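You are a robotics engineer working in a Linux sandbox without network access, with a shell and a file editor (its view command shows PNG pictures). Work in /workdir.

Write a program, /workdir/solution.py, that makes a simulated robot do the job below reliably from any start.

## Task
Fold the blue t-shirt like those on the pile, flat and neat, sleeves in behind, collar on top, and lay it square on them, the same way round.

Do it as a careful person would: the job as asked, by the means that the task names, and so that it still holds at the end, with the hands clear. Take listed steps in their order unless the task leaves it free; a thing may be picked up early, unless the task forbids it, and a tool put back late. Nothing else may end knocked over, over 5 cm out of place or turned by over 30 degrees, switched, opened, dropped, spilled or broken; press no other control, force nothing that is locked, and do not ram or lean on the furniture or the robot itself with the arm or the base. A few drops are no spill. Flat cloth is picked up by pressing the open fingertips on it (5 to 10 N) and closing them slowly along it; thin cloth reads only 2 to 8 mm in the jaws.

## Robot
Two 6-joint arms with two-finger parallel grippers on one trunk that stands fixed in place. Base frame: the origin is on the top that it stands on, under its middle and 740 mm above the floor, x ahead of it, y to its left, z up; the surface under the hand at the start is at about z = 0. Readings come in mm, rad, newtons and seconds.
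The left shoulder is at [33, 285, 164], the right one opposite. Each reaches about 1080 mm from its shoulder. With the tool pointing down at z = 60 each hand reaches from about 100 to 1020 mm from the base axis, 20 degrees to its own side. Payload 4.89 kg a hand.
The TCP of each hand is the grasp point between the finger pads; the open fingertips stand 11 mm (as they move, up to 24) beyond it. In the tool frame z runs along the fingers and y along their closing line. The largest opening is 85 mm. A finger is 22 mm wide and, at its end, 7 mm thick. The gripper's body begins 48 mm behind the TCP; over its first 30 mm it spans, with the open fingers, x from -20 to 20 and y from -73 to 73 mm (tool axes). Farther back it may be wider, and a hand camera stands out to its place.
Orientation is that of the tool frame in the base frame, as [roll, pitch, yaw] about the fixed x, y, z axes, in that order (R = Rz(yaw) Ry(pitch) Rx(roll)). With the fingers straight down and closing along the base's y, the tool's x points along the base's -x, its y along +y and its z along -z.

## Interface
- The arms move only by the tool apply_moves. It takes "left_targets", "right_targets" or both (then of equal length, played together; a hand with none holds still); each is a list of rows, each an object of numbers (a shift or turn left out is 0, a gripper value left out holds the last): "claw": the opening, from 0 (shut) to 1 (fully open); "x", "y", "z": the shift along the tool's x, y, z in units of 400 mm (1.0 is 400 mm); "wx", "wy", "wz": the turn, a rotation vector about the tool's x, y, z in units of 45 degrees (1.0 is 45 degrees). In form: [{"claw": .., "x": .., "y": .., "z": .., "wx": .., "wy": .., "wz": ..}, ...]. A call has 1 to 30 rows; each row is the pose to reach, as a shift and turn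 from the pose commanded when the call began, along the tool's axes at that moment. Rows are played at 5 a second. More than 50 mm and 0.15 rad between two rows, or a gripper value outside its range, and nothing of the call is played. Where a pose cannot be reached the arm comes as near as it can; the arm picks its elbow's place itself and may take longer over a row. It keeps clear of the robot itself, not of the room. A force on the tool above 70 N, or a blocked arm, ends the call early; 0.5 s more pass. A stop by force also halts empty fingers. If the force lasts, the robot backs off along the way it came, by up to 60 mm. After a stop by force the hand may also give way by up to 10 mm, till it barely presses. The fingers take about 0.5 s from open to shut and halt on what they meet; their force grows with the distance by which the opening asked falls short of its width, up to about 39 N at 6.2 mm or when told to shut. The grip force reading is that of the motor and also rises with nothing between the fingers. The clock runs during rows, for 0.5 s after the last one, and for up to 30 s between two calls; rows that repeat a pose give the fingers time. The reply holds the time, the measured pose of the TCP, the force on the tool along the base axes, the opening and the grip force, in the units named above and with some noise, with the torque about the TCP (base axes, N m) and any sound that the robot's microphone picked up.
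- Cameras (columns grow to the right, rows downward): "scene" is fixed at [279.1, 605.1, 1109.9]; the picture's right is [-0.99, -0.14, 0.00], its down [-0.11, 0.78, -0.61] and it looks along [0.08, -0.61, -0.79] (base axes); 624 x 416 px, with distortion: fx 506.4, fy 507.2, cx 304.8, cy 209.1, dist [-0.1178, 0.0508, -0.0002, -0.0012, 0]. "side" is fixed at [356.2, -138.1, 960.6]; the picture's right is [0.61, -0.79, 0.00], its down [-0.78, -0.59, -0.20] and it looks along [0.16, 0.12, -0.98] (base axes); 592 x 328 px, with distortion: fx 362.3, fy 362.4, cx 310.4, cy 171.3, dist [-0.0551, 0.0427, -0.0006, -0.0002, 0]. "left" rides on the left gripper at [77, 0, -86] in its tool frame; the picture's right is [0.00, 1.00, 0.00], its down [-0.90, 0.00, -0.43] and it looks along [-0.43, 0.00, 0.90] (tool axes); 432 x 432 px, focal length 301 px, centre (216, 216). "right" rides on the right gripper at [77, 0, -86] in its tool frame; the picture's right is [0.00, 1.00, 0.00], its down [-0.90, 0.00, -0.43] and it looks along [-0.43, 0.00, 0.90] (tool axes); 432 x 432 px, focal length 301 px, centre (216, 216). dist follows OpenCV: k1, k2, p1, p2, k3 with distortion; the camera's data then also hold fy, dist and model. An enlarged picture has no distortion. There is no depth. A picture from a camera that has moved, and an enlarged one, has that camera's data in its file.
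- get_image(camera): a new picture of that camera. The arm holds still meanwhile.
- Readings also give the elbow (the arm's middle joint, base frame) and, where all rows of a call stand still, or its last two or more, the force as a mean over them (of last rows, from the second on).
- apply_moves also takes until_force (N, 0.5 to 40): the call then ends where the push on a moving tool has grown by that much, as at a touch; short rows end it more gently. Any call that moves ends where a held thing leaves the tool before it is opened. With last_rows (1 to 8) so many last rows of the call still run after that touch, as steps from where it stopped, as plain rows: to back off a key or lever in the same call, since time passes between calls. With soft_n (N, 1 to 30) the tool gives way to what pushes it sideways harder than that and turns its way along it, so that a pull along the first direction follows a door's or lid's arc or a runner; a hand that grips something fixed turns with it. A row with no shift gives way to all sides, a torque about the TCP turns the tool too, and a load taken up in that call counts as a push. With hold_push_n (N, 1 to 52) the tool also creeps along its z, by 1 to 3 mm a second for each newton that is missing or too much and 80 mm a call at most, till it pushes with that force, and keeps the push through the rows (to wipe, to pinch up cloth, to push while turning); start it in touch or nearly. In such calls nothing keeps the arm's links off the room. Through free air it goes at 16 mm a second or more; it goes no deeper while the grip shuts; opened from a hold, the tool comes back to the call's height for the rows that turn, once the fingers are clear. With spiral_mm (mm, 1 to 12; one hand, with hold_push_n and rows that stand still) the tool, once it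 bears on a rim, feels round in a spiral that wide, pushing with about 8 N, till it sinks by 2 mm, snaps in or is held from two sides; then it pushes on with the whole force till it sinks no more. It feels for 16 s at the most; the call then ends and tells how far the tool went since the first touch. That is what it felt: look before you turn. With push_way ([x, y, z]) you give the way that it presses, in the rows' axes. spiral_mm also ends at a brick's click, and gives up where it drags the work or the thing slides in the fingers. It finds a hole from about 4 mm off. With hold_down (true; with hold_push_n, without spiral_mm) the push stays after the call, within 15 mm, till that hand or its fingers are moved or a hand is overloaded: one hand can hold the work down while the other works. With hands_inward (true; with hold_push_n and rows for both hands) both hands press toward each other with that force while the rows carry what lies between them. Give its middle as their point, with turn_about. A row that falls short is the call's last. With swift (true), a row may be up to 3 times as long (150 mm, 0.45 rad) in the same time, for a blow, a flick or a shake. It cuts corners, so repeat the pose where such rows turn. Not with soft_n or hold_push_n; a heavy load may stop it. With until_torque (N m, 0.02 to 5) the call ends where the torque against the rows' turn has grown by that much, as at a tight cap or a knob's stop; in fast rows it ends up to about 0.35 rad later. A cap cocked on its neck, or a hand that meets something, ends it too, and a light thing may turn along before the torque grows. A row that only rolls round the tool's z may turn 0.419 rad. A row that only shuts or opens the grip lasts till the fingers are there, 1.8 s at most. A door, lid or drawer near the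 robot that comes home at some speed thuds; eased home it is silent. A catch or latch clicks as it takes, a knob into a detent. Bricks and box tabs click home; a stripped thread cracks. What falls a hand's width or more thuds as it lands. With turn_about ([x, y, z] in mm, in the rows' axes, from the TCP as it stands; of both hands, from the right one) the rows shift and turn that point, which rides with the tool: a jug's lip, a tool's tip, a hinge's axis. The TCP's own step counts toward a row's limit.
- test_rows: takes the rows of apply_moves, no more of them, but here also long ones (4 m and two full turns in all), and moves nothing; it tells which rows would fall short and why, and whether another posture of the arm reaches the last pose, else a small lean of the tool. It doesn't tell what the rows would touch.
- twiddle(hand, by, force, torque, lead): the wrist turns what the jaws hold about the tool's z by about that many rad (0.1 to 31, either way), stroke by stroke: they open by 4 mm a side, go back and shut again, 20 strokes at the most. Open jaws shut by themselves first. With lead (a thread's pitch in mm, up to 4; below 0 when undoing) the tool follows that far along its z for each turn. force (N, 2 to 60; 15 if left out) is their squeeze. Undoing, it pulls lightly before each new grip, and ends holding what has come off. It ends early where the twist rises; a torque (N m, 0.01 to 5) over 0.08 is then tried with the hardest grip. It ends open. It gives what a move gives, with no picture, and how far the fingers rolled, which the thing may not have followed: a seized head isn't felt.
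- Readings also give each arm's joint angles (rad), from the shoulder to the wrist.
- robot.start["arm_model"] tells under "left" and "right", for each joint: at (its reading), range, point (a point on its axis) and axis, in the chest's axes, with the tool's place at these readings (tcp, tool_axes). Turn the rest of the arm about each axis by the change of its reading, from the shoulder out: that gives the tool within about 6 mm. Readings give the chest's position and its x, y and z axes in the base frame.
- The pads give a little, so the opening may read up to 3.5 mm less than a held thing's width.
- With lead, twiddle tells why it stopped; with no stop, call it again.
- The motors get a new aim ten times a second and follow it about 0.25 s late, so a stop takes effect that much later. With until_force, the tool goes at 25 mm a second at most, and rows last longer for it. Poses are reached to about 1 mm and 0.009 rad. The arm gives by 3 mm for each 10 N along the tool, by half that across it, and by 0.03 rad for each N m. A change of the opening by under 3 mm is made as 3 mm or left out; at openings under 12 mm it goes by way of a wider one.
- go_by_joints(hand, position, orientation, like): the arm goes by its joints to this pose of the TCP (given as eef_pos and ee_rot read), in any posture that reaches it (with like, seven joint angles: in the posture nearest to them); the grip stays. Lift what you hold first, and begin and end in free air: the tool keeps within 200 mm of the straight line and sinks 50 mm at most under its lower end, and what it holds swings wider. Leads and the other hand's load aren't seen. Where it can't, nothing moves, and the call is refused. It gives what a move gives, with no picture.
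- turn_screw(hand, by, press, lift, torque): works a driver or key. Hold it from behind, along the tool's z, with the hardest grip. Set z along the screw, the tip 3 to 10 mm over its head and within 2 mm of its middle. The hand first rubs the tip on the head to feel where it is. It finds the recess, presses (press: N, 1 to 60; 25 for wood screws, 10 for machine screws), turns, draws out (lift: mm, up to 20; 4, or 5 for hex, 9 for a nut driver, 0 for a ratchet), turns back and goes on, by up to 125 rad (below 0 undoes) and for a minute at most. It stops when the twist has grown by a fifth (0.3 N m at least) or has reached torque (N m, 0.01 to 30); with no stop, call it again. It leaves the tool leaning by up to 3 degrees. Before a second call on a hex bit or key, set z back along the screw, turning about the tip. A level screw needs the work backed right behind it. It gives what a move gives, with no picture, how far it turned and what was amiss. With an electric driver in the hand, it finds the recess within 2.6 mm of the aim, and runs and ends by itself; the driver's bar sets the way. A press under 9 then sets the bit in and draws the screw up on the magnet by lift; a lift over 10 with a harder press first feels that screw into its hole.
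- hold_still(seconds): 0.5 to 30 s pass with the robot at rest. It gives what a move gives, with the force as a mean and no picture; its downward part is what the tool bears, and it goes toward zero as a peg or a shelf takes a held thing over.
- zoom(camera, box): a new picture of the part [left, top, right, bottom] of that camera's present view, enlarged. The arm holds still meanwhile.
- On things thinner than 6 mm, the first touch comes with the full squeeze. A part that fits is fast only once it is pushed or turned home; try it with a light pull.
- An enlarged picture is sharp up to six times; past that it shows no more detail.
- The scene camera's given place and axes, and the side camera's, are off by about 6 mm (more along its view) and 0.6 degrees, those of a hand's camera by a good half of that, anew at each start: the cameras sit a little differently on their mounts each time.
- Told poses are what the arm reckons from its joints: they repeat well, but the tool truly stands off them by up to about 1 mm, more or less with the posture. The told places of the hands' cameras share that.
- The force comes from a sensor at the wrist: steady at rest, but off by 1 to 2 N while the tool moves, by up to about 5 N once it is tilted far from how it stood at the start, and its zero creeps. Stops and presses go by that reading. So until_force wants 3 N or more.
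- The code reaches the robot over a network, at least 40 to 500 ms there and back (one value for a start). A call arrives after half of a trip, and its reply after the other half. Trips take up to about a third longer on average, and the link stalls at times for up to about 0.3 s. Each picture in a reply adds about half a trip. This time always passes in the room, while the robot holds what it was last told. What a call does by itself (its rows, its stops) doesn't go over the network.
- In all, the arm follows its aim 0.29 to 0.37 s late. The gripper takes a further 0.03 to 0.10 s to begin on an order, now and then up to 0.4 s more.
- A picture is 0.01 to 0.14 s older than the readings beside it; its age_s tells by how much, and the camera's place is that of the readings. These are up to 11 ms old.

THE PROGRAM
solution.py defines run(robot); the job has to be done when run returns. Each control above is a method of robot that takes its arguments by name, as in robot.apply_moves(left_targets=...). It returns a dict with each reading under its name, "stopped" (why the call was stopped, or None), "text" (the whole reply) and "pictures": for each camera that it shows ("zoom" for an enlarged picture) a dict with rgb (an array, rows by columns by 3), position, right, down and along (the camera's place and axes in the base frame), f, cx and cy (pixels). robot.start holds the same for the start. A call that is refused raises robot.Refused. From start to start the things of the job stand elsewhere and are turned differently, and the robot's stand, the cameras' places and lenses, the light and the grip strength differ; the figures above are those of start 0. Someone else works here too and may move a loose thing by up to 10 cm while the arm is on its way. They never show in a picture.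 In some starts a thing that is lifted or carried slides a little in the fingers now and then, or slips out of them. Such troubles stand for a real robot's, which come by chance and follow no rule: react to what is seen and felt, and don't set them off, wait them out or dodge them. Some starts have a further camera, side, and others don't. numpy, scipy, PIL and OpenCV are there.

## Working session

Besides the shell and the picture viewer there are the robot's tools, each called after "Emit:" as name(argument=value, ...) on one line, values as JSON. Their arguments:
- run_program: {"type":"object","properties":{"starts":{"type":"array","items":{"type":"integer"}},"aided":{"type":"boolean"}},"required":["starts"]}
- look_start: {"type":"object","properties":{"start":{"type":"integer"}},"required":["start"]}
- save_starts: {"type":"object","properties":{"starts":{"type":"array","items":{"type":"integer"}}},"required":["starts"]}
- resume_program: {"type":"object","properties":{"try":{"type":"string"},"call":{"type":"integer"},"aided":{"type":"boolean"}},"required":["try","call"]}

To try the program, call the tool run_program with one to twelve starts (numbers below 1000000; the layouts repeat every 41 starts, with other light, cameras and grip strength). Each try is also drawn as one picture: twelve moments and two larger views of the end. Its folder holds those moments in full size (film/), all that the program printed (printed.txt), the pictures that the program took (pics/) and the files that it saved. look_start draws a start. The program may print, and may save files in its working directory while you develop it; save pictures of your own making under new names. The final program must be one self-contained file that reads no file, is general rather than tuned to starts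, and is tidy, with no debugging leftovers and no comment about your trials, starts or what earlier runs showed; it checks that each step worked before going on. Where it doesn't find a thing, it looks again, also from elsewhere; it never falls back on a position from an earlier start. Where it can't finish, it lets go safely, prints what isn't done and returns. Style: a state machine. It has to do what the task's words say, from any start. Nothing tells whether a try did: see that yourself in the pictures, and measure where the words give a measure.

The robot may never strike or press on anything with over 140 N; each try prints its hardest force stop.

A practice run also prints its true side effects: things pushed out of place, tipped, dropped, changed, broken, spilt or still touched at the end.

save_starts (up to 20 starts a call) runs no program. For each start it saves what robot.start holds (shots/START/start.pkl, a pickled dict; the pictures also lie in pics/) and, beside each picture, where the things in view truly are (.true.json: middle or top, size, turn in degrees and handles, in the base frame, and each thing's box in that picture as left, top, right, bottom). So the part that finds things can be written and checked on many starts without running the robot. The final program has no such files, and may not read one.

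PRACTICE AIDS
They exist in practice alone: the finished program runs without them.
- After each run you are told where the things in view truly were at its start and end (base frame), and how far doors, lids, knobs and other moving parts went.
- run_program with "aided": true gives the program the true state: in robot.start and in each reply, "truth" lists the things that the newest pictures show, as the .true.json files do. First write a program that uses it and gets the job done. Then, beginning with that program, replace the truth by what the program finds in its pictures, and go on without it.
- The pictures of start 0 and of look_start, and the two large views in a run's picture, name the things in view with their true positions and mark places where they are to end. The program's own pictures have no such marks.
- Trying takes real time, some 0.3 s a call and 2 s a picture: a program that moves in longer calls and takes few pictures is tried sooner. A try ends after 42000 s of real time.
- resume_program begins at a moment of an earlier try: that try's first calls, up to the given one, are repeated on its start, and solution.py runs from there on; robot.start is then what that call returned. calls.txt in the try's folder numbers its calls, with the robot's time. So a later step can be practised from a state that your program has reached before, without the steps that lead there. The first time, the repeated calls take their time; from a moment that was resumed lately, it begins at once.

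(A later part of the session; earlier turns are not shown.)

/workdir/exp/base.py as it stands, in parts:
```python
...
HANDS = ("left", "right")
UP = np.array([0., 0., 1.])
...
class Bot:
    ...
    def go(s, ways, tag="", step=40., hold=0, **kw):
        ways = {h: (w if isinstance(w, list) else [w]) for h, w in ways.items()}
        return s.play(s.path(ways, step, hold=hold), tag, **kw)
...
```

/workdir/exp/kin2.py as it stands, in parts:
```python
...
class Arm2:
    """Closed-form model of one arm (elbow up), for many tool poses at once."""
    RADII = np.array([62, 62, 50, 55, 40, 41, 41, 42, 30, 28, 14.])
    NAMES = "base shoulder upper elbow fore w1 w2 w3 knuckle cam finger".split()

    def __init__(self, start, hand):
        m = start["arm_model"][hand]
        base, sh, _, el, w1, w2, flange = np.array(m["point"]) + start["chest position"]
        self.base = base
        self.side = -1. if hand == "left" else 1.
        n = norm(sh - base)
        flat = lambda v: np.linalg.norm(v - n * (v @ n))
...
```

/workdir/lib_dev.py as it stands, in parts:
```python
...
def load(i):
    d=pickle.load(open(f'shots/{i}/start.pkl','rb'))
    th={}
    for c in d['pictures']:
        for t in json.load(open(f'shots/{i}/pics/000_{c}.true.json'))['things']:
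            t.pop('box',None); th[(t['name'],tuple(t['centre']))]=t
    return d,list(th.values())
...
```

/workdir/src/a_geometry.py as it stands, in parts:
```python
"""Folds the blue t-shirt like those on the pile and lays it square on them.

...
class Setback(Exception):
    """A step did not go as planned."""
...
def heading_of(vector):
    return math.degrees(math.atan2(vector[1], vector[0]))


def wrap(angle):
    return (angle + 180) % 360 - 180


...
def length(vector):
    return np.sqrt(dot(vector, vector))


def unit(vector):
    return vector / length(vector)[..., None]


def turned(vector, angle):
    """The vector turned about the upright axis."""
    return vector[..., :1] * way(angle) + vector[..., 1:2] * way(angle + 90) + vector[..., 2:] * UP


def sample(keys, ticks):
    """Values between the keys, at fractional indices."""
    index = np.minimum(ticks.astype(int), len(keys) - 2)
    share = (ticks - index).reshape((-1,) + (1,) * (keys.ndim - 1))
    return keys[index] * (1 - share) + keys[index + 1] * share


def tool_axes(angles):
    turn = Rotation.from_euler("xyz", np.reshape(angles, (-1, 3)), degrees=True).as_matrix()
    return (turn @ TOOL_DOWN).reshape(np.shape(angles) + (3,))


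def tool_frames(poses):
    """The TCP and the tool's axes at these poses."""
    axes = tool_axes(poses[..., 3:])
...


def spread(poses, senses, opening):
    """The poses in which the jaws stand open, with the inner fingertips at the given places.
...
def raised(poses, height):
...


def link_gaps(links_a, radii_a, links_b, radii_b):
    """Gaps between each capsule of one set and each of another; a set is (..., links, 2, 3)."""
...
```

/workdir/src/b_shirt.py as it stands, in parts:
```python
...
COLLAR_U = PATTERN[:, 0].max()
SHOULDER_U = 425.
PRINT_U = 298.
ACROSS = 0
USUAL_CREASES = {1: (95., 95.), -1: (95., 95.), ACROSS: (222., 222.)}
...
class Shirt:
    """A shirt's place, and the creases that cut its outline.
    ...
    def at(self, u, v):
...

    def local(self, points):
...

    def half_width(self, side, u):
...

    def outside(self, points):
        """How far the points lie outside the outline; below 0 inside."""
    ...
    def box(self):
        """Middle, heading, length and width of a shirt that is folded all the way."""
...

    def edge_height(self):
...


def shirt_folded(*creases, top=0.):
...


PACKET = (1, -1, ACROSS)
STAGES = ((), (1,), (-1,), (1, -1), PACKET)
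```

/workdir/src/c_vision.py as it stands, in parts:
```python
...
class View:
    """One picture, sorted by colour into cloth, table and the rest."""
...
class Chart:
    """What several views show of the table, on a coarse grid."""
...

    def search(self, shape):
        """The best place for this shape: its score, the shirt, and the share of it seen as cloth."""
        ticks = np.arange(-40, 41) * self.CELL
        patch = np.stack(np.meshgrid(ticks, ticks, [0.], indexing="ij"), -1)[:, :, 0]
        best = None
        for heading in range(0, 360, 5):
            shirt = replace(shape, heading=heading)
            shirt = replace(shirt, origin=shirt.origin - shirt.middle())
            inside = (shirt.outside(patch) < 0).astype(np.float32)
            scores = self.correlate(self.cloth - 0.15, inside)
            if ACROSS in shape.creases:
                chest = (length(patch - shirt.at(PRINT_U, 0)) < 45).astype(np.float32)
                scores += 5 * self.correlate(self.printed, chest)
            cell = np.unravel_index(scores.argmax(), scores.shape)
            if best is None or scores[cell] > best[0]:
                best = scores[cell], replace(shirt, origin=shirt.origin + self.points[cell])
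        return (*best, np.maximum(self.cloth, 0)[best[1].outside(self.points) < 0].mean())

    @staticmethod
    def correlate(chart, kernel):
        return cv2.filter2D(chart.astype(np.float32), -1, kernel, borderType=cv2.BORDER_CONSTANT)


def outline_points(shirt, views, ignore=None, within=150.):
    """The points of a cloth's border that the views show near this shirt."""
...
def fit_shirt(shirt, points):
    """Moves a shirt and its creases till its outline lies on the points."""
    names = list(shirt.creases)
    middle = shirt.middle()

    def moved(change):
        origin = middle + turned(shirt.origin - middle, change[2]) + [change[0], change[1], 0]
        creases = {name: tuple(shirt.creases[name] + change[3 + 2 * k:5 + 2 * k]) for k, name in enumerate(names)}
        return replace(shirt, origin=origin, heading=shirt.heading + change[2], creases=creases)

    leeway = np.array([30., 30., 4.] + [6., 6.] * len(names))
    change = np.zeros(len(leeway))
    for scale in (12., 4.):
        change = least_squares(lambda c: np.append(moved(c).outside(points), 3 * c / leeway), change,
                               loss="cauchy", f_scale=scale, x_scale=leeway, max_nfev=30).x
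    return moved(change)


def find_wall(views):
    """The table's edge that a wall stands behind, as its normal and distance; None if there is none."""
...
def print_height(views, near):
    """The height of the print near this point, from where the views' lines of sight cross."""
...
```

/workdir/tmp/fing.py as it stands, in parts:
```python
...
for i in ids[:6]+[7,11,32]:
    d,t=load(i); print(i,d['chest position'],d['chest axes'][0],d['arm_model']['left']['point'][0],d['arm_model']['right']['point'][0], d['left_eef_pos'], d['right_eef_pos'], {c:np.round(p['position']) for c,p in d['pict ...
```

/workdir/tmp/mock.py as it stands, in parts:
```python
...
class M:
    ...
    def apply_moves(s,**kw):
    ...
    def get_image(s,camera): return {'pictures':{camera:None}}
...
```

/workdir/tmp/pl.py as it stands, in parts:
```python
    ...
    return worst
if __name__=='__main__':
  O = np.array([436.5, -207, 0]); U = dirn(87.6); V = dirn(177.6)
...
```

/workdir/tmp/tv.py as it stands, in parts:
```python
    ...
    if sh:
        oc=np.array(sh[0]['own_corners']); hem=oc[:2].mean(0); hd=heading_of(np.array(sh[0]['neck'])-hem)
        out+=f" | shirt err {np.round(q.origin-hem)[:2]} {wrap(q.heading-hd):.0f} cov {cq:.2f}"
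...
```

View /workdir/tmp/m1.png

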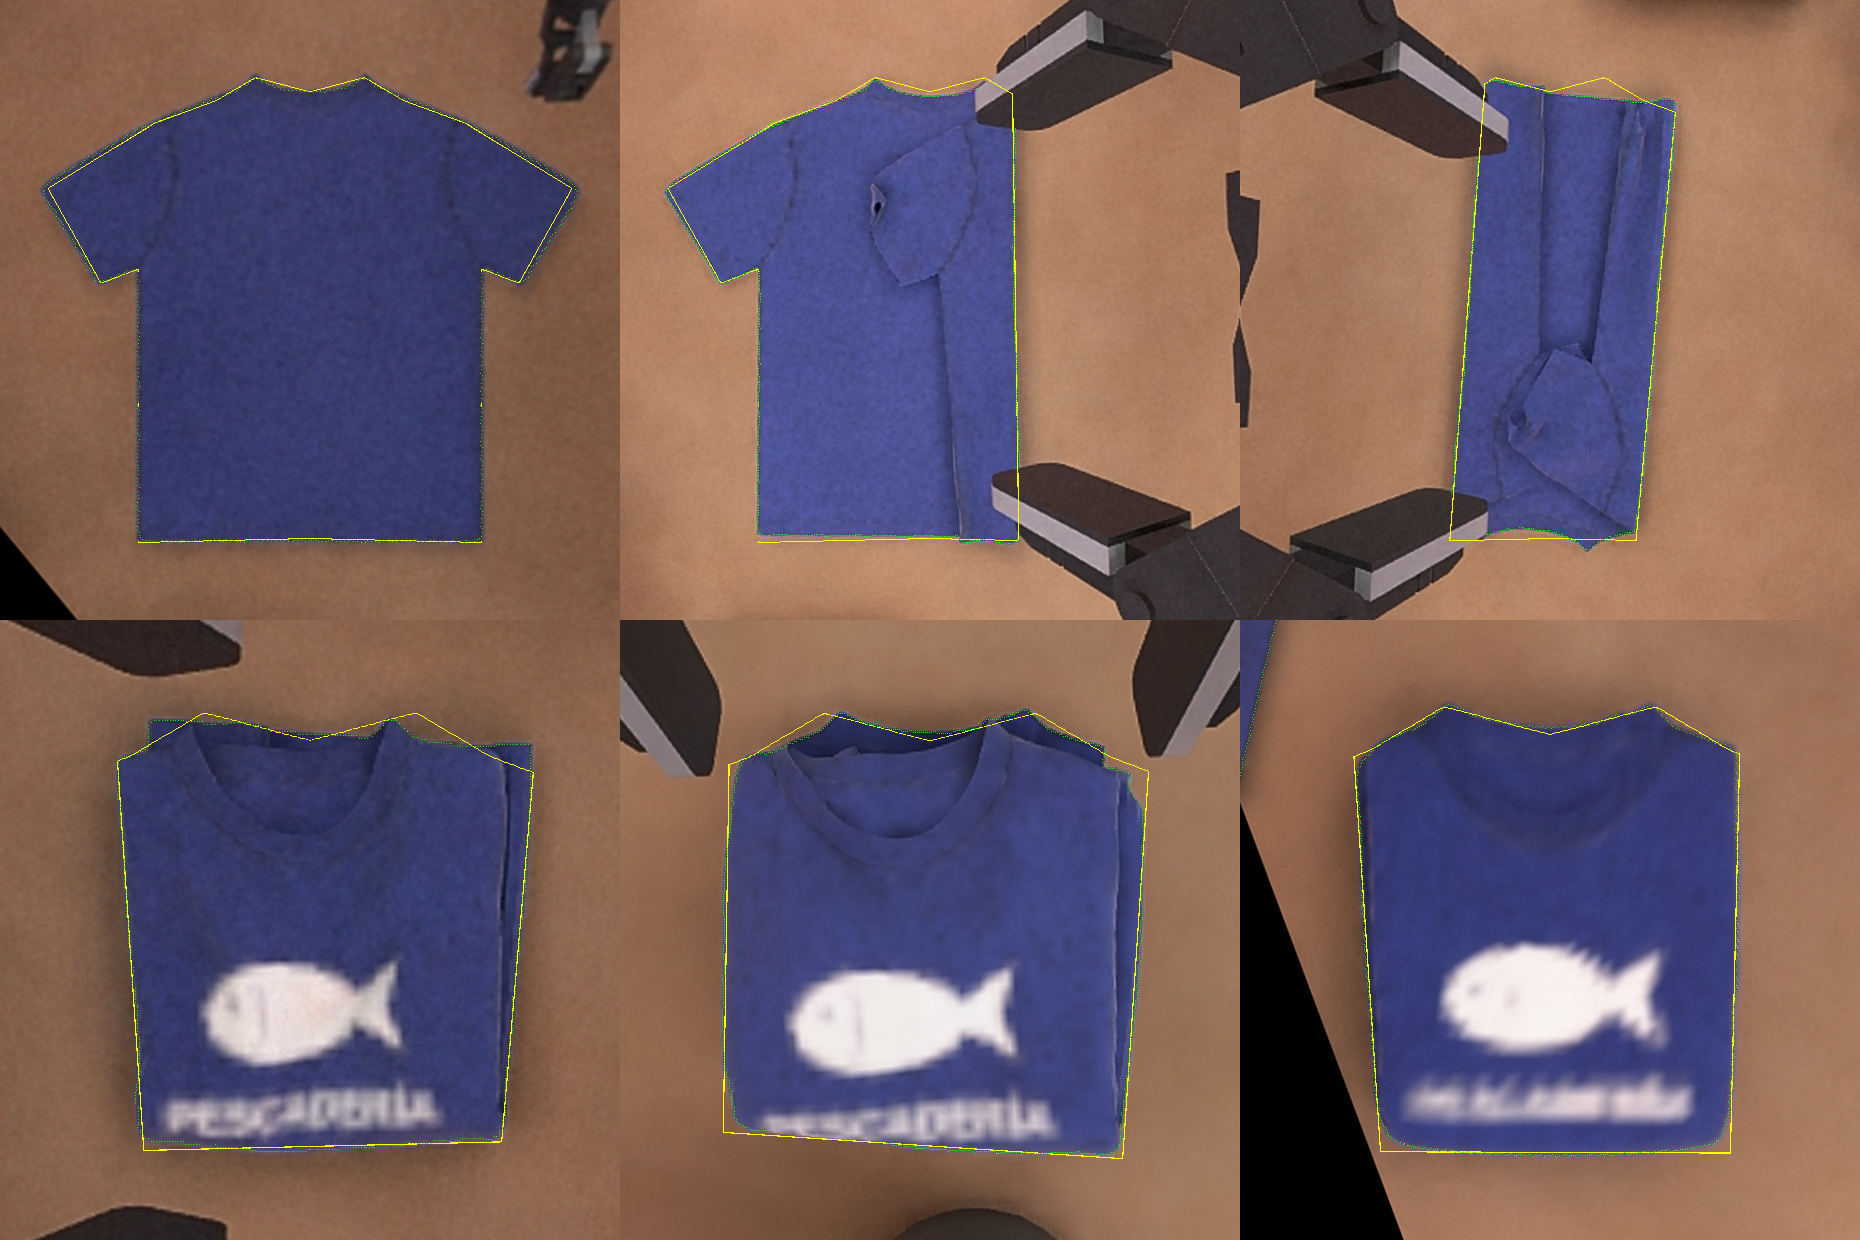

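```bash
cd /workdir && python3 - <<'E'
s=open('src/c_vision.py').read()
a=s.index('    def search(self, shape):'); b=s.index('    @staticmethod\n    def correlate')
s=s[:a]+'''    def search(self, shape, headings=range(0, 360, 5)):
        """The score of the best place for this shape, and the shirt at that place."""
        ticks = np.arange(-40, 41) * self.CELL
        patch = np.stack(np.meshgrid(ticks, ticks, [0.], indexing="ij"), -1)[:, :, 0]
        best = None
        for heading in headings:
            shirt = replace(shape, heading=heading)
            shirt = replace(shirt, origin=shirt.origin - shirt.middle())
            scores = self.correlate(self.cloth - 0.15, shirt.outside(patch) < 0)
            if ACROSS in shape.creases:
                scores += 5 * self.correlate(self.printed, length(patch - shirt.at(PRINT_U, 0)) < 45)
            cell = np.unravel_index(scores.argmax(), scores.shape)
            if best is None or scores[cell] > best[0]:
                best = scores[cell], replace(shirt, origin=shirt.origin + self.points[cell])
        return best

    def shows(self, shirt):
        """Whether most of this shirt is seen where it is thought to be, with its print if that is on top."""
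        inside = shirt.outside(self.points) < 0
        return np.maximum(self.cloth[inside], 0).mean() > 0.6 and (not shirt.top or self.printed[inside].sum() > 12)

'''+s[b:]
s=s.replace("cv2.filter2D(chart.astype(np.float32), -1, kernel, borderType","cv2.filter2D(chart.astype(np.float32), -1, kernel.astype(np.float32), borderType")
s=s.replace("for scale in (12., 4.):","for scale in (14., 7.):")
open('src/c_vision.py','w').write(s)
s=open('src/b_shirt.py').read().replace("PRINT_U = 298.","PRINT_U = 302.")
open('src/b_shirt.py','w').write(s)
E
cat > src/d_planning.py <<'E'

# ---------------------------------------------------------------- planning

class Arm:
    """One arm with its elbow up, as capsules, for many poses at once."""
    # base, shoulder, upper arm, elbow, forearm, three wrist links, knuckles, camera, fingers
    RADII = np.array([62., 62, 50, 55, 40, 41, 41, 42, 30, 28, 14])
    WRIST, TOOL = 100., 242.

    def __init__(self, start, hand):
        model = start["arm_model"][hand]
        self.base, shoulder, _, elbow, wrist, mid_wrist, _ = np.array(model["point"]) + start["chest position"]
        self.side = -1. if hand == "left" else 1.
        normal = unit(shoulder - self.base)
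        self.offsets = [(point - self.base) @ normal for point in (shoulder, elbow, mid_wrist)]
        self.upper, self.fore = (length(np.cross(link, normal)) for link in (elbow - shoulder, wrist - elbow))
        self.shortest = math.sqrt(self.upper ** 2 + self.fore ** 2
                                  + 2 * self.upper * self.fore * math.cos(model["range"][3][1]))
        self.twist_limit = model["range"][6][1]

    def solve(self, poses):
        """The capsules along a path of poses, and the margins to the arm's limits, the last joint's last."""
        tcp, axes = tool_frames(poses)
        x, y, z = axes[..., 0], axes[..., 1], axes[..., 2]
        out_shoulder, out_elbow, out_wrist = self.offsets
        flange = tcp - self.TOOL * z
        level = (flange - self.base)[..., :2]
        bearing = np.arctan2(level[..., 1], level[..., 0]) - self.side * np.arcsin(np.minimum(out_wrist / length(level), 1))
        normal = self.side * way(np.degrees(bearing) + 90)
        bent = np.cross(z, normal) * self.side
        ahead = unit(bent)
        mid_wrist = flange - self.WRIST * ahead
        span = mid_wrist - self.base - out_wrist * normal
        reach = length(span)
        along = (reach ** 2 + self.upper ** 2 - self.fore ** 2) / (2 * reach)
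        aside = np.sqrt(np.maximum(self.upper ** 2 - along ** 2, 0))
        knee = self.base + unit(span) * along[..., None] + np.cross(unit(span), normal) * self.side * aside[..., None]
        twist = np.unwrap(np.arctan2(dot(np.cross(ahead, x), z), -dot(ahead, x)), axis=-1)

        base = np.broadcast_to(self.base, tcp.shape)
        shoulder, elbow = base + out_shoulder * normal, knee + out_elbow * normal
        wrist = base + span + out_elbow * normal
        links = [(base - 110 * UP, base + 15 * UP), (base + 38 * normal, shoulder + 15 * normal),
                 (shoulder, knee + out_shoulder * normal), (elbow + 20 * normal, elbow + 140 * normal), (elbow, wrist),
                 (wrist - 20 * normal, mid_wrist), (mid_wrist - 20 * ahead, flange), (flange - 20 * z, tcp - 100 * z),
                 (tcp - 72 * z - 40 * y, tcp - 72 * z + 40 * y), (tcp + 80 * x - 88 * z, tcp + 45 * x - 115 * z),
                 (tcp - 50 * z, tcp + 10 * z)]
        margins = [self.upper + self.fore - 8 - reach, reach - self.shortest, length(level) - out_wrist - 25,
                   (length(bent) - 0.4) * 200, (self.twist_limit - 0.03 - np.abs(twist)) * 200]
        return np.stack([np.stack(link, -2) for link in links], -3), np.stack(margins, -1)


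@dataclass
class Plan:
    path: np.ndarray
    cost: float
    margin: float
    senses: np.ndarray = None


class Planner:
    """Bends wished-for paths till the arms can follow them, clear of each other and of the room."""
    POST = np.array([[[0., 0., 0.], [0., 0., 900.]]])
    PARKED = np.array([[330., 480., 330., 0., 0., 90.], [330., -480., 330., 0., 0., 90.]])
    SLACK = 10.
    SELF_GAP = 22.

    def __init__(self, start):
        self.arms = [Arm(start, hand) for hand in HANDS]
        self.wall = None
        self.pile = None

    def height_over_things(self, points):
        """The distance of the points from the table and from the pile."""
        if self.pile is None:
            return points[..., 2]
        aside, above = self.pile.outside(points), points[..., 2] - self.pile.top
        from_pile = np.hypot(np.maximum(aside, 0), np.maximum(above, 0)) + np.minimum(np.maximum(aside, above), 0)
        return np.minimum(points[..., 2], from_pile)

    def margins(self, path, lowest=None, load=None):
        """All that must stay above 0, per stance. load is the length of cloth hanging from the hands."""
        radii, parts, arms = Arm.RADII, [], []
        for k, arm in enumerate(self.arms):
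            links, limits = arm.solve(path[..., k, :])
            arms.append(links)
            parts += [limits,
                      link_gaps(links[..., 5:, :, :], radii[5:], links[..., :3, :, :], radii[:3]) - self.SELF_GAP,
                      link_gaps(links[..., 2:, :, :], radii[2:], self.POST, 22.) - 15,
                      self.height_over_things(links[..., 4:10, :, :]).min(-1) - radii[4:10]]
            if self.wall is not None:
                parts.append(self.wall[1] - (links[..., 3:, :, :] @ self.wall[0]).max(-1) - radii[3:] - 10)
        parts.append(link_gaps(arms[0], radii, arms[1], radii) - self.SELF_GAP)
        tips = path[..., :3]
        if lowest is not None:
            parts.append(self.height_over_things(tips) - lowest)
        if load is not None:
            hooks = np.stack([tips[..., 0, :], tips.mean(-2), tips[..., 1, :]], -2)
            cloth = np.stack([hooks, hooks - load * UP], -2)
            for links in arms:
                parts.append(link_gaps(cloth, [0.] * 3, links[..., :3, :, :], radii[:3]))
            parts.append(link_gaps(cloth, [0.] * 3, self.POST, 22.) - 10)
        return np.concatenate(parts, -1)

    def bend(self, wished, give, sway=0., **limits):
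        """The path nearest to the wished one that keeps all margins.

        give is the leeway of each number of the path, sway that of both hands together: shift and turn.
        """
        rows = len(wished)
        leeway = np.hstack([np.broadcast_to(give, wished.shape).reshape(rows, 12), np.broadcast_to(sway, (rows, 4))])
        free = np.flatnonzero(leeway.max(0))
        leeway = np.maximum(leeway[:, free], 1e-3)
        steps = np.diff(np.eye(rows), axis=0)
        stiffness = np.diag(leeway.ravel() ** -2.) + 8 * np.kron(steps.T @ steps, np.diag(leeway.max(0) ** -2.))

        def bent(changes):
            full = np.zeros(changes.shape[:-1] + (16,))
            full[..., free] = changes
            path = wished + full[..., :12].reshape(full.shape[:-1] + (2, 6))
            middle = path[..., :3].mean(-2, keepdims=True)
            path[..., :3] = middle + full[..., None, 12:15] + turned(path[..., :3] - middle, full[..., 15:])
            path[..., 5] += full[..., 15:]
            return path

        def cost(changes, margins):
            return changes.ravel() @ stiffness @ changes.ravel() + (np.maximum(self.SLACK - margins, 0) ** 2).sum()

        changes = np.zeros(leeway.shape)
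        margins = self.margins(wished, **limits)
        for _ in range(25):
            lack = np.maximum(self.SLACK - margins, 0)
            if not lack.any():
                break
            slopes = (self.margins(bent(changes + 0.2 * np.eye(len(free))[:, None]), **limits) - margins) / 0.2 * (lack > 0)
            curvature = stiffness + block_diag(*np.einsum("irk,jrk->rij", slopes, slopes))
            pull = np.einsum("irk,rk->ri", slopes, lack).ravel() - stiffness @ changes.ravel()
            trials = changes + np.linalg.solve(curvature, pull).reshape(changes.shape) * np.reshape([1, .5, .2, .05], (-1, 1, 1))
            before = cost(changes, margins)
            best = min(zip(trials, self.margins(bent(trials), **limits)), key=lambda trial: cost(*trial))
            if cost(*best) < before:
                changes, margins = best
            if cost(changes, margins) > 0.99 * before:
                break
        return Plan(bent(changes), cost(changes, margins), margins.min())

    def route(self, start, goal):
        """A path through free air, direct or with one hand or both drawn back on the way."""
        goal = goal.copy()
        shares = np.linspace(0, 1, 24)
        for k, arm in enumerate(self.arms):
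            ends = [np.append(goal[k, :5], start[k, 5] + wrap(goal[k, 5] - start[k, 5]) + turn) for turn in (0, -360, 360)]
            goal[k] = max(ends, key=lambda end: min(arm.solve(sample(np.array([start[k], end]), shares))[1][-1, -1], 0))
        lowest = min(45., self.height_over_things(np.array([start, goal])[..., :3]).min() - self.SLACK)
        allowed = np.minimum(self.margins(np.array([start]), lowest), self.margins(np.array([goal]), lowest)).clip(None, 0) - 1
        for aside in ([], [0], [1], [0, 1]):
            middle = (start + goal) / 2
            middle[:, 2] += np.minimum(0.3 * length(goal[:, :2] - start[:, :2]), np.maximum(260 - middle[:, 2], 0))
            middle[aside, :5] = self.PARKED[aside, :5]
            legs = np.abs(np.diff([start, middle, goal], axis=0))
            count = int(max(length(legs[..., :3]).max() / 45, legs[..., 3:].max() / 9, 2)) + 1
            wished = sample(np.array([start, middle, goal]), np.linspace(0, 2, 2 * count + 1))
            give = np.tile([120., 120., 80., 20., 20., 30.], (len(wished), 2, 1))
            give[[0, -1]] = 0
            path = self.bend(wished, give, lowest=lowest).path
            if (self.margins(sample(path, np.linspace(0, len(path) - 1, 2 * len(path) - 1)), lowest) >= allowed).all():
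                return path
        raise Setback("no free way for the arms")

    def viewpoint(self, point, height, present):
        """A stance with one hand's camera looking straight down from over the point, and that hand."""
        options = []
        for k, heading in itertools.product((0, 1), (90., 0., -90., 180.)):
            wished, give = self.PARKED.copy(), np.tile([80., 80., 60., 20., 20., 30.], (2, 1))
            angles = np.array([CAMERA_TILT, 0., heading])
            camera = point + height * UP - 0.11 * height * way(heading + 90)
            wished[k], give[k] = np.append(camera - tool_axes(angles) @ CAMERA_FROM_TIPS, angles), (15, 15, 15, 3, 3, 25)
            plan = self.bend(wished[None], give, lowest=60.)
            effort = length(point - self.arms[k].base) / 200 + abs(wrap(heading - present[k, 5])) / 120
            options.append((plan.cost + effort, plan, k))
        _, plan, k = min(options, key=lambda option: option[0])
        if plan.margin < 0:
            raise Setback("no place to look from")
        return plan.path[0], k

    def handling(self, tracks, give, sway=0., **limits):
        """The best way for the two hands to follow two tracks, each with its heading toward the cloth's edge."""
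        plans = []
        for order, senses in itertools.product(([0, 1], [1, 0]), itertools.product((1, -1), repeat=2)):
            wished, senses = tracks[:, order].copy(), np.array(senses)
            wished[..., 4] *= senses
            wished[..., 5] += 90 - 90 * senses
            lack = np.maximum(self.SLACK - self.margins(wished, **limits), 0)
            plans.append(((lack ** 2).sum(), wished, senses))
        best = None
        for tried, (_, wished, senses) in enumerate(sorted(plans, key=lambda plan: plan[0])):
            if tried >= 4 and best.margin >= 0:
                break
            plan = replace(self.bend(wished, give, sway, **limits), senses=senses)
            if best is None or (plan.margin < 0, plan.cost) < (best.margin < 0, best.cost):
                best = plan
        return best

E
cat > src/e_body.py <<'E'

# ---------------------------------------------------------------- moving

class Body:
    """The robot, moved by paths of stances."""
    ROWS_PER_CALL = 24
    TURN_PER_ROW = 0.125
    EMPTY_BELOW = 1.2

    def __init__(self, robot):
        self.robot = robot
        self.reading = robot.start

    def read(self, name):
        return np.array([self.reading[f"{hand}_{name}"] for hand in HANDS], float)

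    def frames(self):
        return self.read("eef_pos"), Rotation.from_euler("xyz", self.read("ee_rot")).as_matrix()

    def stance(self):
        tcp, axes = self.frames()
        angles = Rotation.from_matrix(axes @ TOOL_DOWN.T).as_euler("xyz", degrees=True)
        return np.hstack([tcp + FINGER_REACH * axes[..., 2], angles])

    def holding(self):
        return self.read("opening") > self.EMPTY_BELOW

    def look(self, camera):
        return View(self.robot.get_image(camera=camera)["pictures"][camera])

    def play(self, path, openings, step=45., **options):
        """Moves through the stances, with one opening for each of them or one for all."""
        start = self.stance()
        start[:, 5] = path[0, :, 5] + wrap(start[:, 5] - path[0, :, 5])
        keys = np.concatenate([[start], path])
        tcp, axes = tool_frames(keys)
        shifts = length(np.diff(tcp, axis=0)).max(1)
        turns = np.arccos(np.minimum(((axes[1:] * axes[:-1]).sum((-2, -1)) - 1) / 2, 1)).max(1)
        counts = np.ceil(np.maximum(shifts / step, turns / self.TURN_PER_ROW) + 1e-6).astype(int)
        stances = sample(keys, np.concatenate([k + np.arange(1, n + 1) / n for k, n in enumerate(counts)]))
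        openings = np.repeat(np.broadcast_to(openings, len(path)), counts)
        for rows in np.array_split(np.arange(len(stances)), math.ceil(len(stances) / self.ROWS_PER_CALL)):
            self.call(stances[rows], openings[rows], options)

    def call(self, stances, openings, options):
        (tcp, axes), (goal_tcp, goal_axes) = self.frames(), tool_frames(stances)
        targets = {}
        for k, hand in enumerate(HANDS):
            shifts = (goal_tcp[:, k] - tcp[k]) @ axes[k] / 400
            turns = Rotation.from_matrix(axes[k].T @ goal_axes[:, k]).as_rotvec() / (math.pi / 4)
            rows = np.column_stack([shifts, turns, np.clip(openings / FULL_OPENING, 0, 1)])
            targets[f"{hand}_targets"] = [dict(zip(("x", "y", "z", "wx", "wy", "wz", "claw"), row)) for row in rows.tolist()]
        try:
            self.reading = self.robot.apply_moves(**targets, **options)
        except self.robot.Refused as refusal:
            raise Setback(f"a move was refused: {refusal}") from refusal
        if self.reading["stopped"]:
            raise Setback(f"a move was stopped: {self.reading['stopped']}")
        if length(self.read("eef_pos") - goal_tcp[-1]).max() > (30 if "hold_push_n" in options else 15):
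            raise Setback("a move fell short")

    def pinch(self, grips, senses, opening, drop, push):
        """Presses the open fingertips on the cloth and sweeps the outer ones up to the inner ones.

        The hands lean so that the outer fingertips stay lower than the inner ones by drop.
        """
        def jaws(inner, width):
            leaning = inner.copy()
            leaning[:, 4] += senses * (jaw_lean(width, drop) - jaw_lean(0, drop))
            return spread(leaning, senses, width)

        self.play(np.array([jaws(raised(grips, 5 + drop), opening)]), opening, step=22.)
        self.play(np.array([self.stance()] * 3), opening, hold_push_n=push)
        pressed = grips.copy()
        pressed[:, :3] += (self.stance() - jaws(grips, opening))[:, :3]
        rows = np.arange(1, math.ceil((opening - 5) / 5.5) + 2)
        widths = np.maximum(opening - 5.5 * rows, 5)
        orders = np.clip(opening - 5.5 * (rows - 1.3), 0, opening)
        self.play(np.array([jaws(pressed, width) for width in widths]), np.where(orders < 12, 0, orders), hold_push_n=push)

    def release(self, stance, senses, opening, rows):
        """Opens the jaws over so many rows, while the inner fingertips stay where they are."""
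        held = self.read("opening").mean()
        inner = spread(stance, -senses, held)
        ticks = np.arange(1, rows + 3)
        widths, orders = (held + (opening - held) * np.clip((ticks - lag) / rows, 0, 1) for lag in (0, 1.3))
        self.play(np.array([spread(inner, senses, width) for width in widths]), np.where(orders < 12, 0, orders))


def jaw_lean(opening, drop):
    """The lean that sets the outer fingertip lower than the inner one by drop."""
    return math.degrees(math.asin(min(drop / (opening + FINGER_THICKNESS), 0.24)))

E
cat > src/f_job.py <<'E'

# ---------------------------------------------------------------- the ways of the cloth

HOVER = 70.
FOLD_LEAN = 38.
SLEEVE_GRIP = (328., 219.)
HEM_GRIP = (22., 135.)
SIDE_FOLD_TAKES = -7.
CROSS_FOLD_TAKES = 36.
GRIP_FROM_CREASE = 17.


@dataclass
class Handling:
    """A wished-for way of both hands: over the cloth, two or more stances holding it, and two to leave it."""
    tracks: np.ndarray
    give: np.ndarray
    pinch_opening: float
    pinch_drop: float
    release_opening: float
    release_rows: int
    sway: np.ndarray = 0.
    load: float = None


def poses_at(points, heading, pitch=0.):
    points, heading, pitch = np.broadcast_arrays(points, np.asarray(heading)[..., None], np.asarray(pitch)[..., None])
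    return np.concatenate([points, 0 * pitch[..., :1], pitch[..., :1], heading[..., :1]], -1)


def with_approach(held, opening, leave):
    """Puts the stance over the cloth before a held path, and two stances that leave the cloth after it."""
    over = raised(spread(held[0], [1, 1], opening), HOVER)
    return np.concatenate([[over], held, [leave, raised(leave, HOVER)]])


def fold_over(grips, ends, heading, pinch_opening, pinch_drop=0.):
    """Takes the cloth at the grips and lays it over to the ends; heading points to the edge that is taken."""
    span = length(ends - grips)[:, None]
    angles = np.linspace(0, math.pi, int(span.max() / 25) + 8)[:, None, None]
    points = grips + 3 * UP + (ends - grips - 3 * UP) * (1 - np.cos(angles)) / 2 + 0.375 * span * np.sin(angles) * UP
    share = angles[..., 0] / math.pi
    held = poses_at(points, heading, jaw_lean(0, pinch_drop) * (1 - share) - FOLD_LEAN * share)
    leave = spread(held[-1], [1, 1], 36.)
    leave[:, :3] += 5 * UP - 60 * way(heading)
    tracks = with_approach(held, pinch_opening, leave)
    give = np.tile([0., 0., 0., 9., 6., 4.], (len(tracks), 2, 1))
    give[:2, :, 4] = 0
    give[-1, :, :3] = 15
    return Handling(tracks, give, pinch_opening, pinch_drop, 36., 4)


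def side_fold(shirt, side, half_width):
    spots = np.array([SLEEVE_GRIP, HEM_GRIP])
    grips = np.array([shirt.at(u, side * v) for u, v in spots])
    ends = np.array([shirt.at(u, side * (2 * half_width - SIDE_FOLD_TAKES - v)) for u, v in spots])
    return fold_over(grips, ends + np.outer([14. + 6 * len(shirt.creases), 14.], UP), shirt.heading + 90 * side, 34.)


def cross_fold(shirt, top_length):
    grip_u = 398.
    end_u = 2 * (COLLAR_U - top_length) - grip_u - CROSS_FOLD_TAKES
    half = np.mean([shirt.half_width(side, grip_u) for side in (1, -1)]) - GRIP_FROM_CREASE
    grips, ends = (np.array([shirt.at(u, (shirt.half_width(1, u) - shirt.half_width(-1, u)) / 2 + side * half)
                             for side in (1, -1)]) for u in (grip_u, end_u))
    return fold_over(grips, ends + 22 * UP, heading_of(grips[0] - ends[0]), 34.)


def stacking(packet, edge, pile):
    """Takes the folded shirt by its collar end, hangs it over the pile and lays it down, folded end first."""
    middle, heading, size, width = packet.box()
    pile_middle, pile_heading, _, _ = pile.box()
    ahead, goal_ahead = way(heading), way(pile_heading)
    inner = (edge - middle) @ ahead - 39
    hang = inner + size / 2
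    grips = middle + inner * ahead + np.outer([1, -1], way(heading + 90)) * (width / 2 - GRIP_FROM_CREASE)

    start = grips.mean(0)
    quarter = np.linspace(0, math.pi / 2, 8)[:, None]
    lift = start - 60 * ahead * (1 - np.cos(quarter)) + (3 + hang * np.sin(quarter)) * UP
    foot = pile_middle - size / 2 * goal_ahead + pile.top * UP
    high = pile.top + hang + 35
    turn = wrap(pile_heading - heading)
    stops = np.array([lift[-1], lift[-1] * (1, 1, 0) + high * UP, pile_middle + high * UP, foot * (1, 1, 0) + high * UP])
    count = int(max(length(stops[2] - stops[1]) / 40, abs(turn) / 7, 2)) + 1
    ticks = np.concatenate([[1 / 3, 2 / 3], np.linspace(1, 2, count + 1), [2 + 1 / 3, 2 + 2 / 3, 3]])
    quarter = np.linspace(0, math.pi / 2, 12)[:, None]
    lay = (foot + hang * goal_ahead * (0.25 * (1 - np.cos(quarter)) + 0.75 * np.sin(quarter))
           + (14 + (hang - 19) * (0.75 * np.cos(quarter) + 0.25 * (1 - np.sin(quarter)))) * UP)

    centres = np.vstack([lift, sample(stops, ticks), lay])
    turns = turn * np.concatenate([np.zeros(len(lift)), np.clip(ticks - 1, 0, 1), np.ones(len(lay))])
    pitches = np.full(len(centres), jaw_lean(0, 6.))
    pitches[-len(lay):] = np.linspace(pitches[0], 0, len(lay))
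    points = centres[:, None] + turned(grips - start, turns[:, None])
    held = poses_at(points, (heading + turns)[:, None], pitches[:, None])
    tracks = with_approach(held, 46., raised(spread(held[-1], [1, 1], 60.), 25.))

    give = np.tile([0., 0., 0., 9., 14., 4.], (len(tracks), 2, 1))
    give[:2, :, 4] = 0
    give[-5:-2, :, 4] = 4
    sway = np.zeros((len(tracks), 4))
    sway[1 + len(lift):-2 - len(lay)] = 50, 50, 8, 15
    sway[-3 - len(lay):-4] = 5, 5, 0, 1
    return Handling(tracks, give, 46., 6., 60., 3, sway, hang)


# ---------------------------------------------------------------- the job

class State(Enum):
    SURVEY = auto()
    MEASURE_PILE = auto()
    INSPECT = auto()
    FOLD_SIDE = auto()
    FOLD_ACROSS = auto()
    STACK = auto()
    VERIFY = auto()
    RECOVER = auto()
    DONE = auto()


class Job:
    LOOKOUTS = [((400., 250.), (400., -250.)), ((300., 420.), (260., -160.)), ((300., 120.), (300., -520.))]
    MOST_SETBACKS = 6
    MOST_HANDLINGS = 10

    def __init__(self, robot):
        self.body = Body(robot)
        self.planner = Planner(robot.start)
        self.fixed_cameras = [name for name in robot.start["pictures"] if name not in HANDS]
        self.planner.wall = find_wall([View(robot.start["pictures"][hand]) for hand in HANDS])
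        self.shirt = self.pile = self.edges = None
        self.setbacks = self.handlings = 0
        self.undone = "the shirt and the pile have not been found"

    def run(self, state=State.SURVEY):
        steps = {State.SURVEY: self.survey, State.MEASURE_PILE: self.measure_pile, State.INSPECT: self.inspect,
                 State.FOLD_SIDE: self.fold_side, State.FOLD_ACROSS: self.fold_across, State.STACK: self.stack,
                 State.VERIFY: self.verify, State.RECOVER: self.recover}
        while state is not State.DONE:
            try:
                state = steps[state]()
            except Setback as setback:
                print(f"{state.name}: {setback}")
                self.setbacks += 1
                state = State.RECOVER if self.setbacks <= self.MOST_SETBACKS + 1 else State.DONE
        print(f"Not done: {self.undone}." if self.undone else "The shirt lies folded on the pile.")

    # states

    def survey(self):
        """Finds the pile and the shirt roughly, from more places if need be."""
        views = []
        for spots in self.LOOKOUTS:
            wished = np.array([[(*spot, 420., CAMERA_TILT, 0., 90.) for spot in spots]])
            self.travel(self.planner.bend(wished, np.array([60., 60., 30., 8., 8., 30.])).path[0])
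            views += [self.body.look(camera) for camera in (*HANDS, *self.fixed_cameras)]
            chart = Chart(views, 55.)
            pile = chart.search(shirt_folded(*PACKET, top=60.))[1]
            if chart.shows(pile):
                chart = Chart(views, ignore=pile)
                shirt = max(self.candidates(chart), key=lambda found: found[0])[1]
                if chart.shows(shirt):
                    self.shirt, self.pile = shirt, pile
                    return State.MEASURE_PILE
        raise Setback("the shirt or the pile is not in sight")

    def measure_pile(self):
        """Takes the pile's height from two views, then its outline."""
        middle = self.pile.middle()
        stance, k = self.planner.viewpoint(middle, 400., self.body.stance())
        aside = stance.copy()
        aside[k, :3] += 110 * min((way(stance[k, 5] + turn) for turn in (0, 180)), key=lambda v: length(middle + v - (400, 0, 0)))
        views = []
        for goal in (self.planner.bend(aside[None], np.array([30., 30., 15., 2., 2., 2.])).path[0], stance):
            self.travel(goal)
            views.append(self.body.look(HANDS[k]))
        top = print_height(views, self.pile.at(PRINT_U, 0) + self.pile.top * UP)
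        if top is None or not 10 < top < 200:
            self.pile = None
            raise Setback("the pile is not where it was seen")
        self.pile = replace(self.pile, top=top)
        self.locate_pile(views[-1])
        return State.INSPECT

    def inspect(self):
        """Looks at the shirt from above, and chooses the next step by the folds that it has."""
        height = 380. if ACROSS in self.shirt.creases else 520.
        for _ in range(3):
            expected = self.shirt.middle()
            view = self.look_down(expected, height)
            chart = Chart([view], ignore=self.pile)
            shirt = max(self.candidates(chart), key=lambda found: found[0])[1]
            if not chart.shows(shirt):
                self.pile = None
                raise Setback("the shirt is not where it was seen")
            self.shirt = fit_shirt(shirt, outline_points(shirt, [view], self.pile))
            if length(self.shirt.middle() - expected) < 60:
                break
        self.edges = outline_points(self.shirt, [view], self.pile)
        if ACROSS in self.shirt.creases:
            self.undone = "the folded shirt is not on the pile"
            return State.STACK
        self.undone = "the shirt is not folded"
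        return State.FOLD_ACROSS if len(self.shirt.creases) == 2 else State.FOLD_SIDE

    def fold_side(self):
        """Folds one side and its sleeve in, the one farther from the robot first."""
        side = max((side for side in (1, -1) if side not in self.shirt.creases),
                   key=lambda side: length(self.shirt.at(200, 100 * side)))
        self.handle(side_fold(self.shirt, side, self.pile.box()[3] / 2 - 3))
        return State.INSPECT

    def fold_across(self):
        """Folds the shoulders over onto the hem, which brings the collar on top."""
        top_length = self.pile.box()[2] - 6
        if self.handle(cross_fold(self.shirt, top_length)):
            self.shirt = replace(shirt_folded(*PACKET), heading=self.shirt.heading + 180,
                                 origin=self.shirt.at(2 * (COLLAR_U - top_length) - 25, 0))
        return State.INSPECT

    def stack(self):
        self.locate_pile(self.look_down(self.pile.middle(), 400.))
        u, v = self.shirt.local(self.edges)
        grip_v = self.shirt.box()[3] / 2 - GRIP_FROM_CREASE
        edge = np.mean([np.percentile(u[(np.abs(v - side * grip_v) < 15) & (u > COLLAR_U - 70)], 80) for side in (1, -1)])
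        if not self.handle(stacking(self.shirt, self.shirt.at(edge, 0), self.pile)):
            return State.INSPECT
        self.planner.pile = replace(self.pile, top=self.pile.top + 30)
        self.undone = "the shirt on the pile has not been checked"
        return State.VERIFY

    def verify(self):
        view = self.look_down(self.pile.middle(), 420.)
        stack = replace(self.pile, top=self.pile.top + 18)
        misfit = stack.outside(outline_points(stack, [view]))
        self.undone = None if np.percentile(misfit, 99) < 25 else "the shirt does not lie square on the pile"
        return State.DONE

    def recover(self):
        """Lets go, backs off upward, and starts again from what is seen."""
        stance = self.body.stance()
        self.body.play(np.array([stance] * 3), 50.)
        self.body.play(np.array([raised(stance, max(150 - stance[:, 2].min(), 0))]), 50.)
        if self.setbacks > self.MOST_SETBACKS:
            return State.DONE
        return State.SURVEY if self.pile is None or self.planner.pile is None else State.INSPECT

    # looking

    def candidates(self, chart):
        """The best match of each stage of folding; once the shirt is known, about the way round that it lay."""
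        if self.shirt is None:
            return [chart.search(shirt_folded())]
        found = []
        for stage in STAGES:
            heading = self.shirt.heading + 180 * ((ACROSS in stage) != (ACROSS in self.shirt.creases))
            found.append(chart.search(shirt_folded(*stage), heading + np.arange(-36, 37, 3)))
        return found

    def locate_pile(self, view):
        chart = Chart([view], self.pile.edge_height(), ignore=self.shirt)
        pile = chart.search(shirt_folded(*PACKET, top=self.pile.top), self.pile.heading + np.arange(-45, 46, 3))[1]
        if not chart.shows(pile):
            self.pile = None
            raise Setback("the pile is not where it was seen")
        self.pile = self.planner.pile = fit_shirt(pile, outline_points(pile, [view], within=25.))

    def look_down(self, point, height):
        stance, k = self.planner.viewpoint(point, height, self.body.stance())
        self.travel(stance)
        return self.body.look(HANDS[k])

    def shirt_has_moved(self):
        """Compares the shirt's outline, as the hands see it from close by, with where it should be."""
        points = outline_points(self.shirt, [self.body.look(hand) for hand in HANDS], self.pile, within=110.)
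        return len(points) < 50 or np.percentile(np.abs(self.shirt.outside(points)), 70) > 13

    # moving

    def travel(self, goal, opening=FULL_OPENING):
        self.body.play(self.planner.route(self.body.stance(), goal)[1:], opening, step=48.)

    def handle(self, handling):
        """Pinches the cloth, moves it and lets go. Tells whether it did, or found the shirt moved."""
        self.handlings += 1
        if self.handlings > self.MOST_HANDLINGS:
            self.setbacks = self.MOST_SETBACKS
            raise Setback("the cloth does not follow")
        plan = self.planner.handling(handling.tracks, handling.give, handling.sway, load=handling.load)
        if plan.margin < -5:
            self.setbacks = self.MOST_SETBACKS
            raise Setback("the arms cannot reach")
        over, held, leave = plan.path[0], plan.path[1:-2], plan.path[-2:]
        self.travel(over, handling.pinch_opening)
        if self.shirt_has_moved():
            return False
        self.body.pinch(held[0], plan.senses, handling.pinch_opening, handling.pinch_drop, 7.)
        for part in (held[1:3], held[3:-2], held[-2:]):
            if not self.body.holding().all():
                raise Setback("a hand holds no cloth")
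            self.body.play(part, 0.)
        self.body.release(held[-1], plan.senses, handling.release_opening, handling.release_rows)
        self.body.play(leave[:1], handling.release_opening, step=14.)
        self.body.play(leave[1:], handling.release_opening)
        return True


def run(robot):
    Job(robot).run()
E
cat > tmp/tp.py <<'E'
import sys,os,time,pickle; sys.path.insert(0,'.')
from lib_dev import load
exec(''.join(open('src/'+f).read() for f in sorted(os.listdir('src')) if f[0] in 'abcdef'))
NAMES="base shoulder upper elbow fore w1 w2 w3 knuckle cam finger".split()
def labels(P,lowest=None,load=None):
    L=[]
    for h in 'LR':
        L+=[h+x for x in('far','near','axis','sing','twist')]+[f'{h}self:{a}-{b}' for a in NAMES[5:] for b in NAMES[:3]]+[f'{h}post:{a}' for a in NAMES[2:]]+[f'{h}floor:{a}' for a in NAMES[4:10]]
        if P.wall is not None: L+=[f'{h}wall:{a}' for a in NAMES[3:]]
    L+=[f'pair:{a}-{b}' for a in NAMES for b in NAMES]
    if lowest is not None: L+=['Llow','Rlow']
    if load is not None: L+=[f'load{i}-{h}{b}' for h in 'LR' for i in range(3) for b in NAMES[:3]]+[f'load{i}-post' for i in range(3)]
    return L
def layout(i):
    d,t=load(i); V={c:View(p) for c,p in d['pictures'].items()}
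    sh=[x for x in t if x['name']=='blue t-shirt'][0]; pl=sorted([x for x in t if 'folded' in x['name']],key=lambda x:-x['centre'][2])
    oc=np.array(sh['own_corners']); hem=oc[:2].mean(0); shirt=Shirt(hem*[1,1,0],heading_of(np.array(sh['neck'])-hem),{})
    if pl: hd=pl[0]['yaw']+90; pile=Shirt(np.array(pl[0]['centre'])*[1,1,0]-way(hd)*335,hd,USUAL_CREASES,62.)
    else:
        if i==7: V={c:View(p) for c,p in load(48)[0]['pictures'].items()}
        pile=Chart(V.values(),55.).search(shirt_folded(*PACKET,top=62.))[1]
    P=Planner(d); P.wall=find_wall([V['left'],V['right']]); P.pile=pile
    return d,P,shirt,pile
def show(P,h,name):
    t0=time.time(); p=P.handling(h.tracks,h.give,h.sway,load=h.load)
    m=P.margins(p.path,load=h.load); r,c=np.unravel_index(m.argmin(),m.shape)
    a=p.path[1:-2]
    print(f"   {name} cost {p.cost:5.0f} margin {p.margin:4.0f} {labels(P,load=h.load)[c]}@{r}/{len(m)} s {p.senses} roll0 {np.round(a[0,:,3])} rollmax {np.round(np.abs(a[:,:,3]).max(0))} pitchmax {np.round((a[:,:,4]*p.senses).max(0))} end roll {np.round(a[-1,:,3])} pitch {np.round(a[-1,:,4]*p.senses)} {time.time()-t0:.1f}s",flush=True)
    return p
def steps(shirt,pile):
    sides=sorted((1,-1),key=lambda s:-length(shirt.at(200,100*s)))
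    strip=replace(shirt,creases={1:(94,94),-1:(94,94)})
    packet=replace(shirt_folded(*PACKET),heading=shirt.heading+180,origin=shirt.at(2*(COLLAR_U-224)-25,0))
    return dict(far=side_fold(shirt,sides[0],93),near=side_fold(shirt,sides[1],93),cross=cross_fold(strip,224),stack=stacking(packet,packet.at(436,0),pile))
if __name__=='__main__':
  for i in ([int(a) for a in sys.argv[1:]] or range(41)):
    d,P,shirt,pile=layout(i); print(i,np.round(shirt.middle()[:2]),round(shirt.heading),'pile',np.round(pile.middle()[:2]),round(wrap(pile.heading)))
    for n,h in steps(shirt,pile).items(): show(P,h,n)
E
python3 tmp/tp.py 0 1 2 11 32 7
```

```text
0 [446.  17.] 88 pile [ 324. -409.] -2
   far cost     0 margin   24 Lwall:knuckle@0/20 s [1 1] roll0 [0. 0.] rollmax [0. 0.] pitchmax [0. 0.] end roll [0. 0.] pitch [-38. -38.] 0.0s
   near cost     0 margin   35 Rfloor:knuckle@17/20 s [1 1] roll0 [0. 0.] rollmax [0. 0.] pitchmax [0. 0.] end roll [0. 0.] pitch [-38. -38.] 0.0s
   cross cost    53 margin    8 pair:w2-w3@10/26 s [-1  1] roll0 [-8. -8.] rollmax [8. 8.] pitchmax [ 0. -0.] end roll [ 4. -2.] pitch [-32. -32.] 0.6s
   stack cost    20 margin    8 load0-Rshoulder@27/42 s [ 1 -1] roll0 [-1. -1.] rollmax [4. 5.] pitchmax [23. 27.] end roll [-0.  0.] pitch [0. 0.] 1.1s
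1 [396.  33.] 101 pile [ 410. -403.] -28
   far cost     0 margin   35 Lfloor:knuckle@17/20 s [1 1] roll0 [0. 0.] rollmax [0. 0.] pitchmax [0. 0.] end roll [0. 0.] pitch [-38. -38.] 0.0s
   near cost     0 margin   34 Rfloor:cam@1/20 s [1 1] roll0 [0. 0.] rollmax [0. 0.] pitchmax [0. 0.] end roll [0. 0.] pitch [-38. -38.] 0.0s
   cross cost    69 margin    8 Rfloor:knuckle@23/26 s [-1  1] roll0 [-5. -9.] rollmax [5. 9.] pitchmax [ 0. -0.] end roll [-2.  2.] pitch [-31. -22.] 0.6s
   stack cost    11 margin   10 Lfar@19/37 s [ 1 -1] roll0 [-0.  0.] rollmax [3. 0.] pitchmax [14. 14.] end roll [-3.  0.] pitch [-2. -0.] 0.6s
2 [388. -27.] 100 pile [ 296. -460.] -24
   far cost     0 margin   17 Rself:w2-shoulder@18/20 s [1 1] roll0 [0. 0.] rollmax [0. 0.] pitchmax [0. 0.] end roll [0. 0.] pitch [-38. -38.] 0.0s
   near cost     0 margin   32 Rfloor:cam@1/20 s [1 1] roll0 [0. 0.] rollmax [0. 0.] pitchmax [0. 0.] end roll [0. 0.] pitch [-38. -38.] 0.0s
   cross cost   114 margin    5 pair:w3-fore@22/26 s [1 1] roll0 [-8.  6.] rollmax [9. 9.] pitchmax [-0.  0.] end roll [-5.  6.] pitch [-31. -41.] 0.5s
   stack cost    80 margin    8 pair:w3-w2@24/38 s [ 1 -1] roll0 [-0.  0.] rollmax [6. 9.] pitchmax [17. 24.] end roll [-3.  0.] pitch [-2.  0.] 1.2s
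11 [316.  48.] 141 pile [ 562. -311.] 62
   far cost     6 margin   11 Lpost:w2@19/20 s [1 1] roll0 [0. 0.] rollmax [5. 0.] pitchmax [0. 0.] end roll [5. 0.] pitch [-35. -38.] 0.3s
   near cost    40 margin   12 Lpost:cam@0/20 s [-1  1] roll0 [22.  0.] rollmax [22.  0.] pitchmax [-0.  0.] end roll [0. 0.] pitch [-38. -38.] 0.4s
   cross cost    22 margin    9 Rfloor:knuckle@23/26 s [-1  1] roll0 [-0.  3.] rollmax [0. 3.] pitchmax [-0.  0.] end roll [ 0. -3.] pitch [-38. -26.] 0.4s
   stack cost    29 margin   10 Rtwist@30/44 s [ 1 -1] roll0 [ 0. -0.] rollmax [3. 7.] pitchmax [21. 14.] end roll [-2. -0.] pitch [ 6. -5.] 0.9s
32 [305. 154.] 97 pile [ 132. -206.] -5
   far cost    34 margin   10 Lself:w2-upper@18/20 s [-1  1] roll0 [-0.  0.] rollmax [19.  0.] pitchmax [-0.  0.] end roll [-19.   0.] pitch [-42. -38.] 0.6s
   near cost     7 margin   10 Lself:w2-upper@1/20 s [1 1] roll0 [-10.   0.] rollmax [10.  0.] pitchmax [-0.  0.] end roll [-0. -0.] pitch [-38. -38.] 0.4s
   cross cost   379 margin    6 Rfar@0/26 s [ 1 -1] roll0 [ 27. -33.] rollmax [27. 33.] pitchmax [-0. -0.] end roll [-7. -9.] pitch [-21. -30.] 0.7s
   stack cost   914 margin    2 Lpost:knuckle@25/41 s [ 1 -1] roll0 [-0.  0.] rollmax [13. 10.] pitchmax [30. 38.] end roll [-2.  9.] pitch [  0. -11.] 0.9s
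7 [319.  23.] 65 pile [ -84. -214.] -70
   far cost    11 margin   10 Rtwist@18/20 s [1 1] roll0 [0. 0.] rollmax [9. 1.] pitchmax [-0.  0.] end roll [9. 1.] pitch [-39. -38.] 0.2s
   near cost     1 margin   10 Lself:w2-upper@1/20 s [-1  1] roll0 [5. 0.] rollmax [5. 0.] pitchmax [-0.  0.] end roll [0. 0.] pitch [-38. -38.] 0.2s
   cross cost   220 margin    7 pair:w2-w3@23/26 s [1 1] roll0 [18. -1.] rollmax [21. 12.] pitchmax [ 0. -0.] end roll [20. 12.] pitch [-32. -13.] 0.7s
   stack cost   291 margin    9 Rwall:elbow@35/39 s [-1 -1] roll0 [  1. -14.] rollmax [ 7. 27.] pitchmax [28. 41.] end roll [ -3. -22.] pitch [-12.   7.] 1.2s
```

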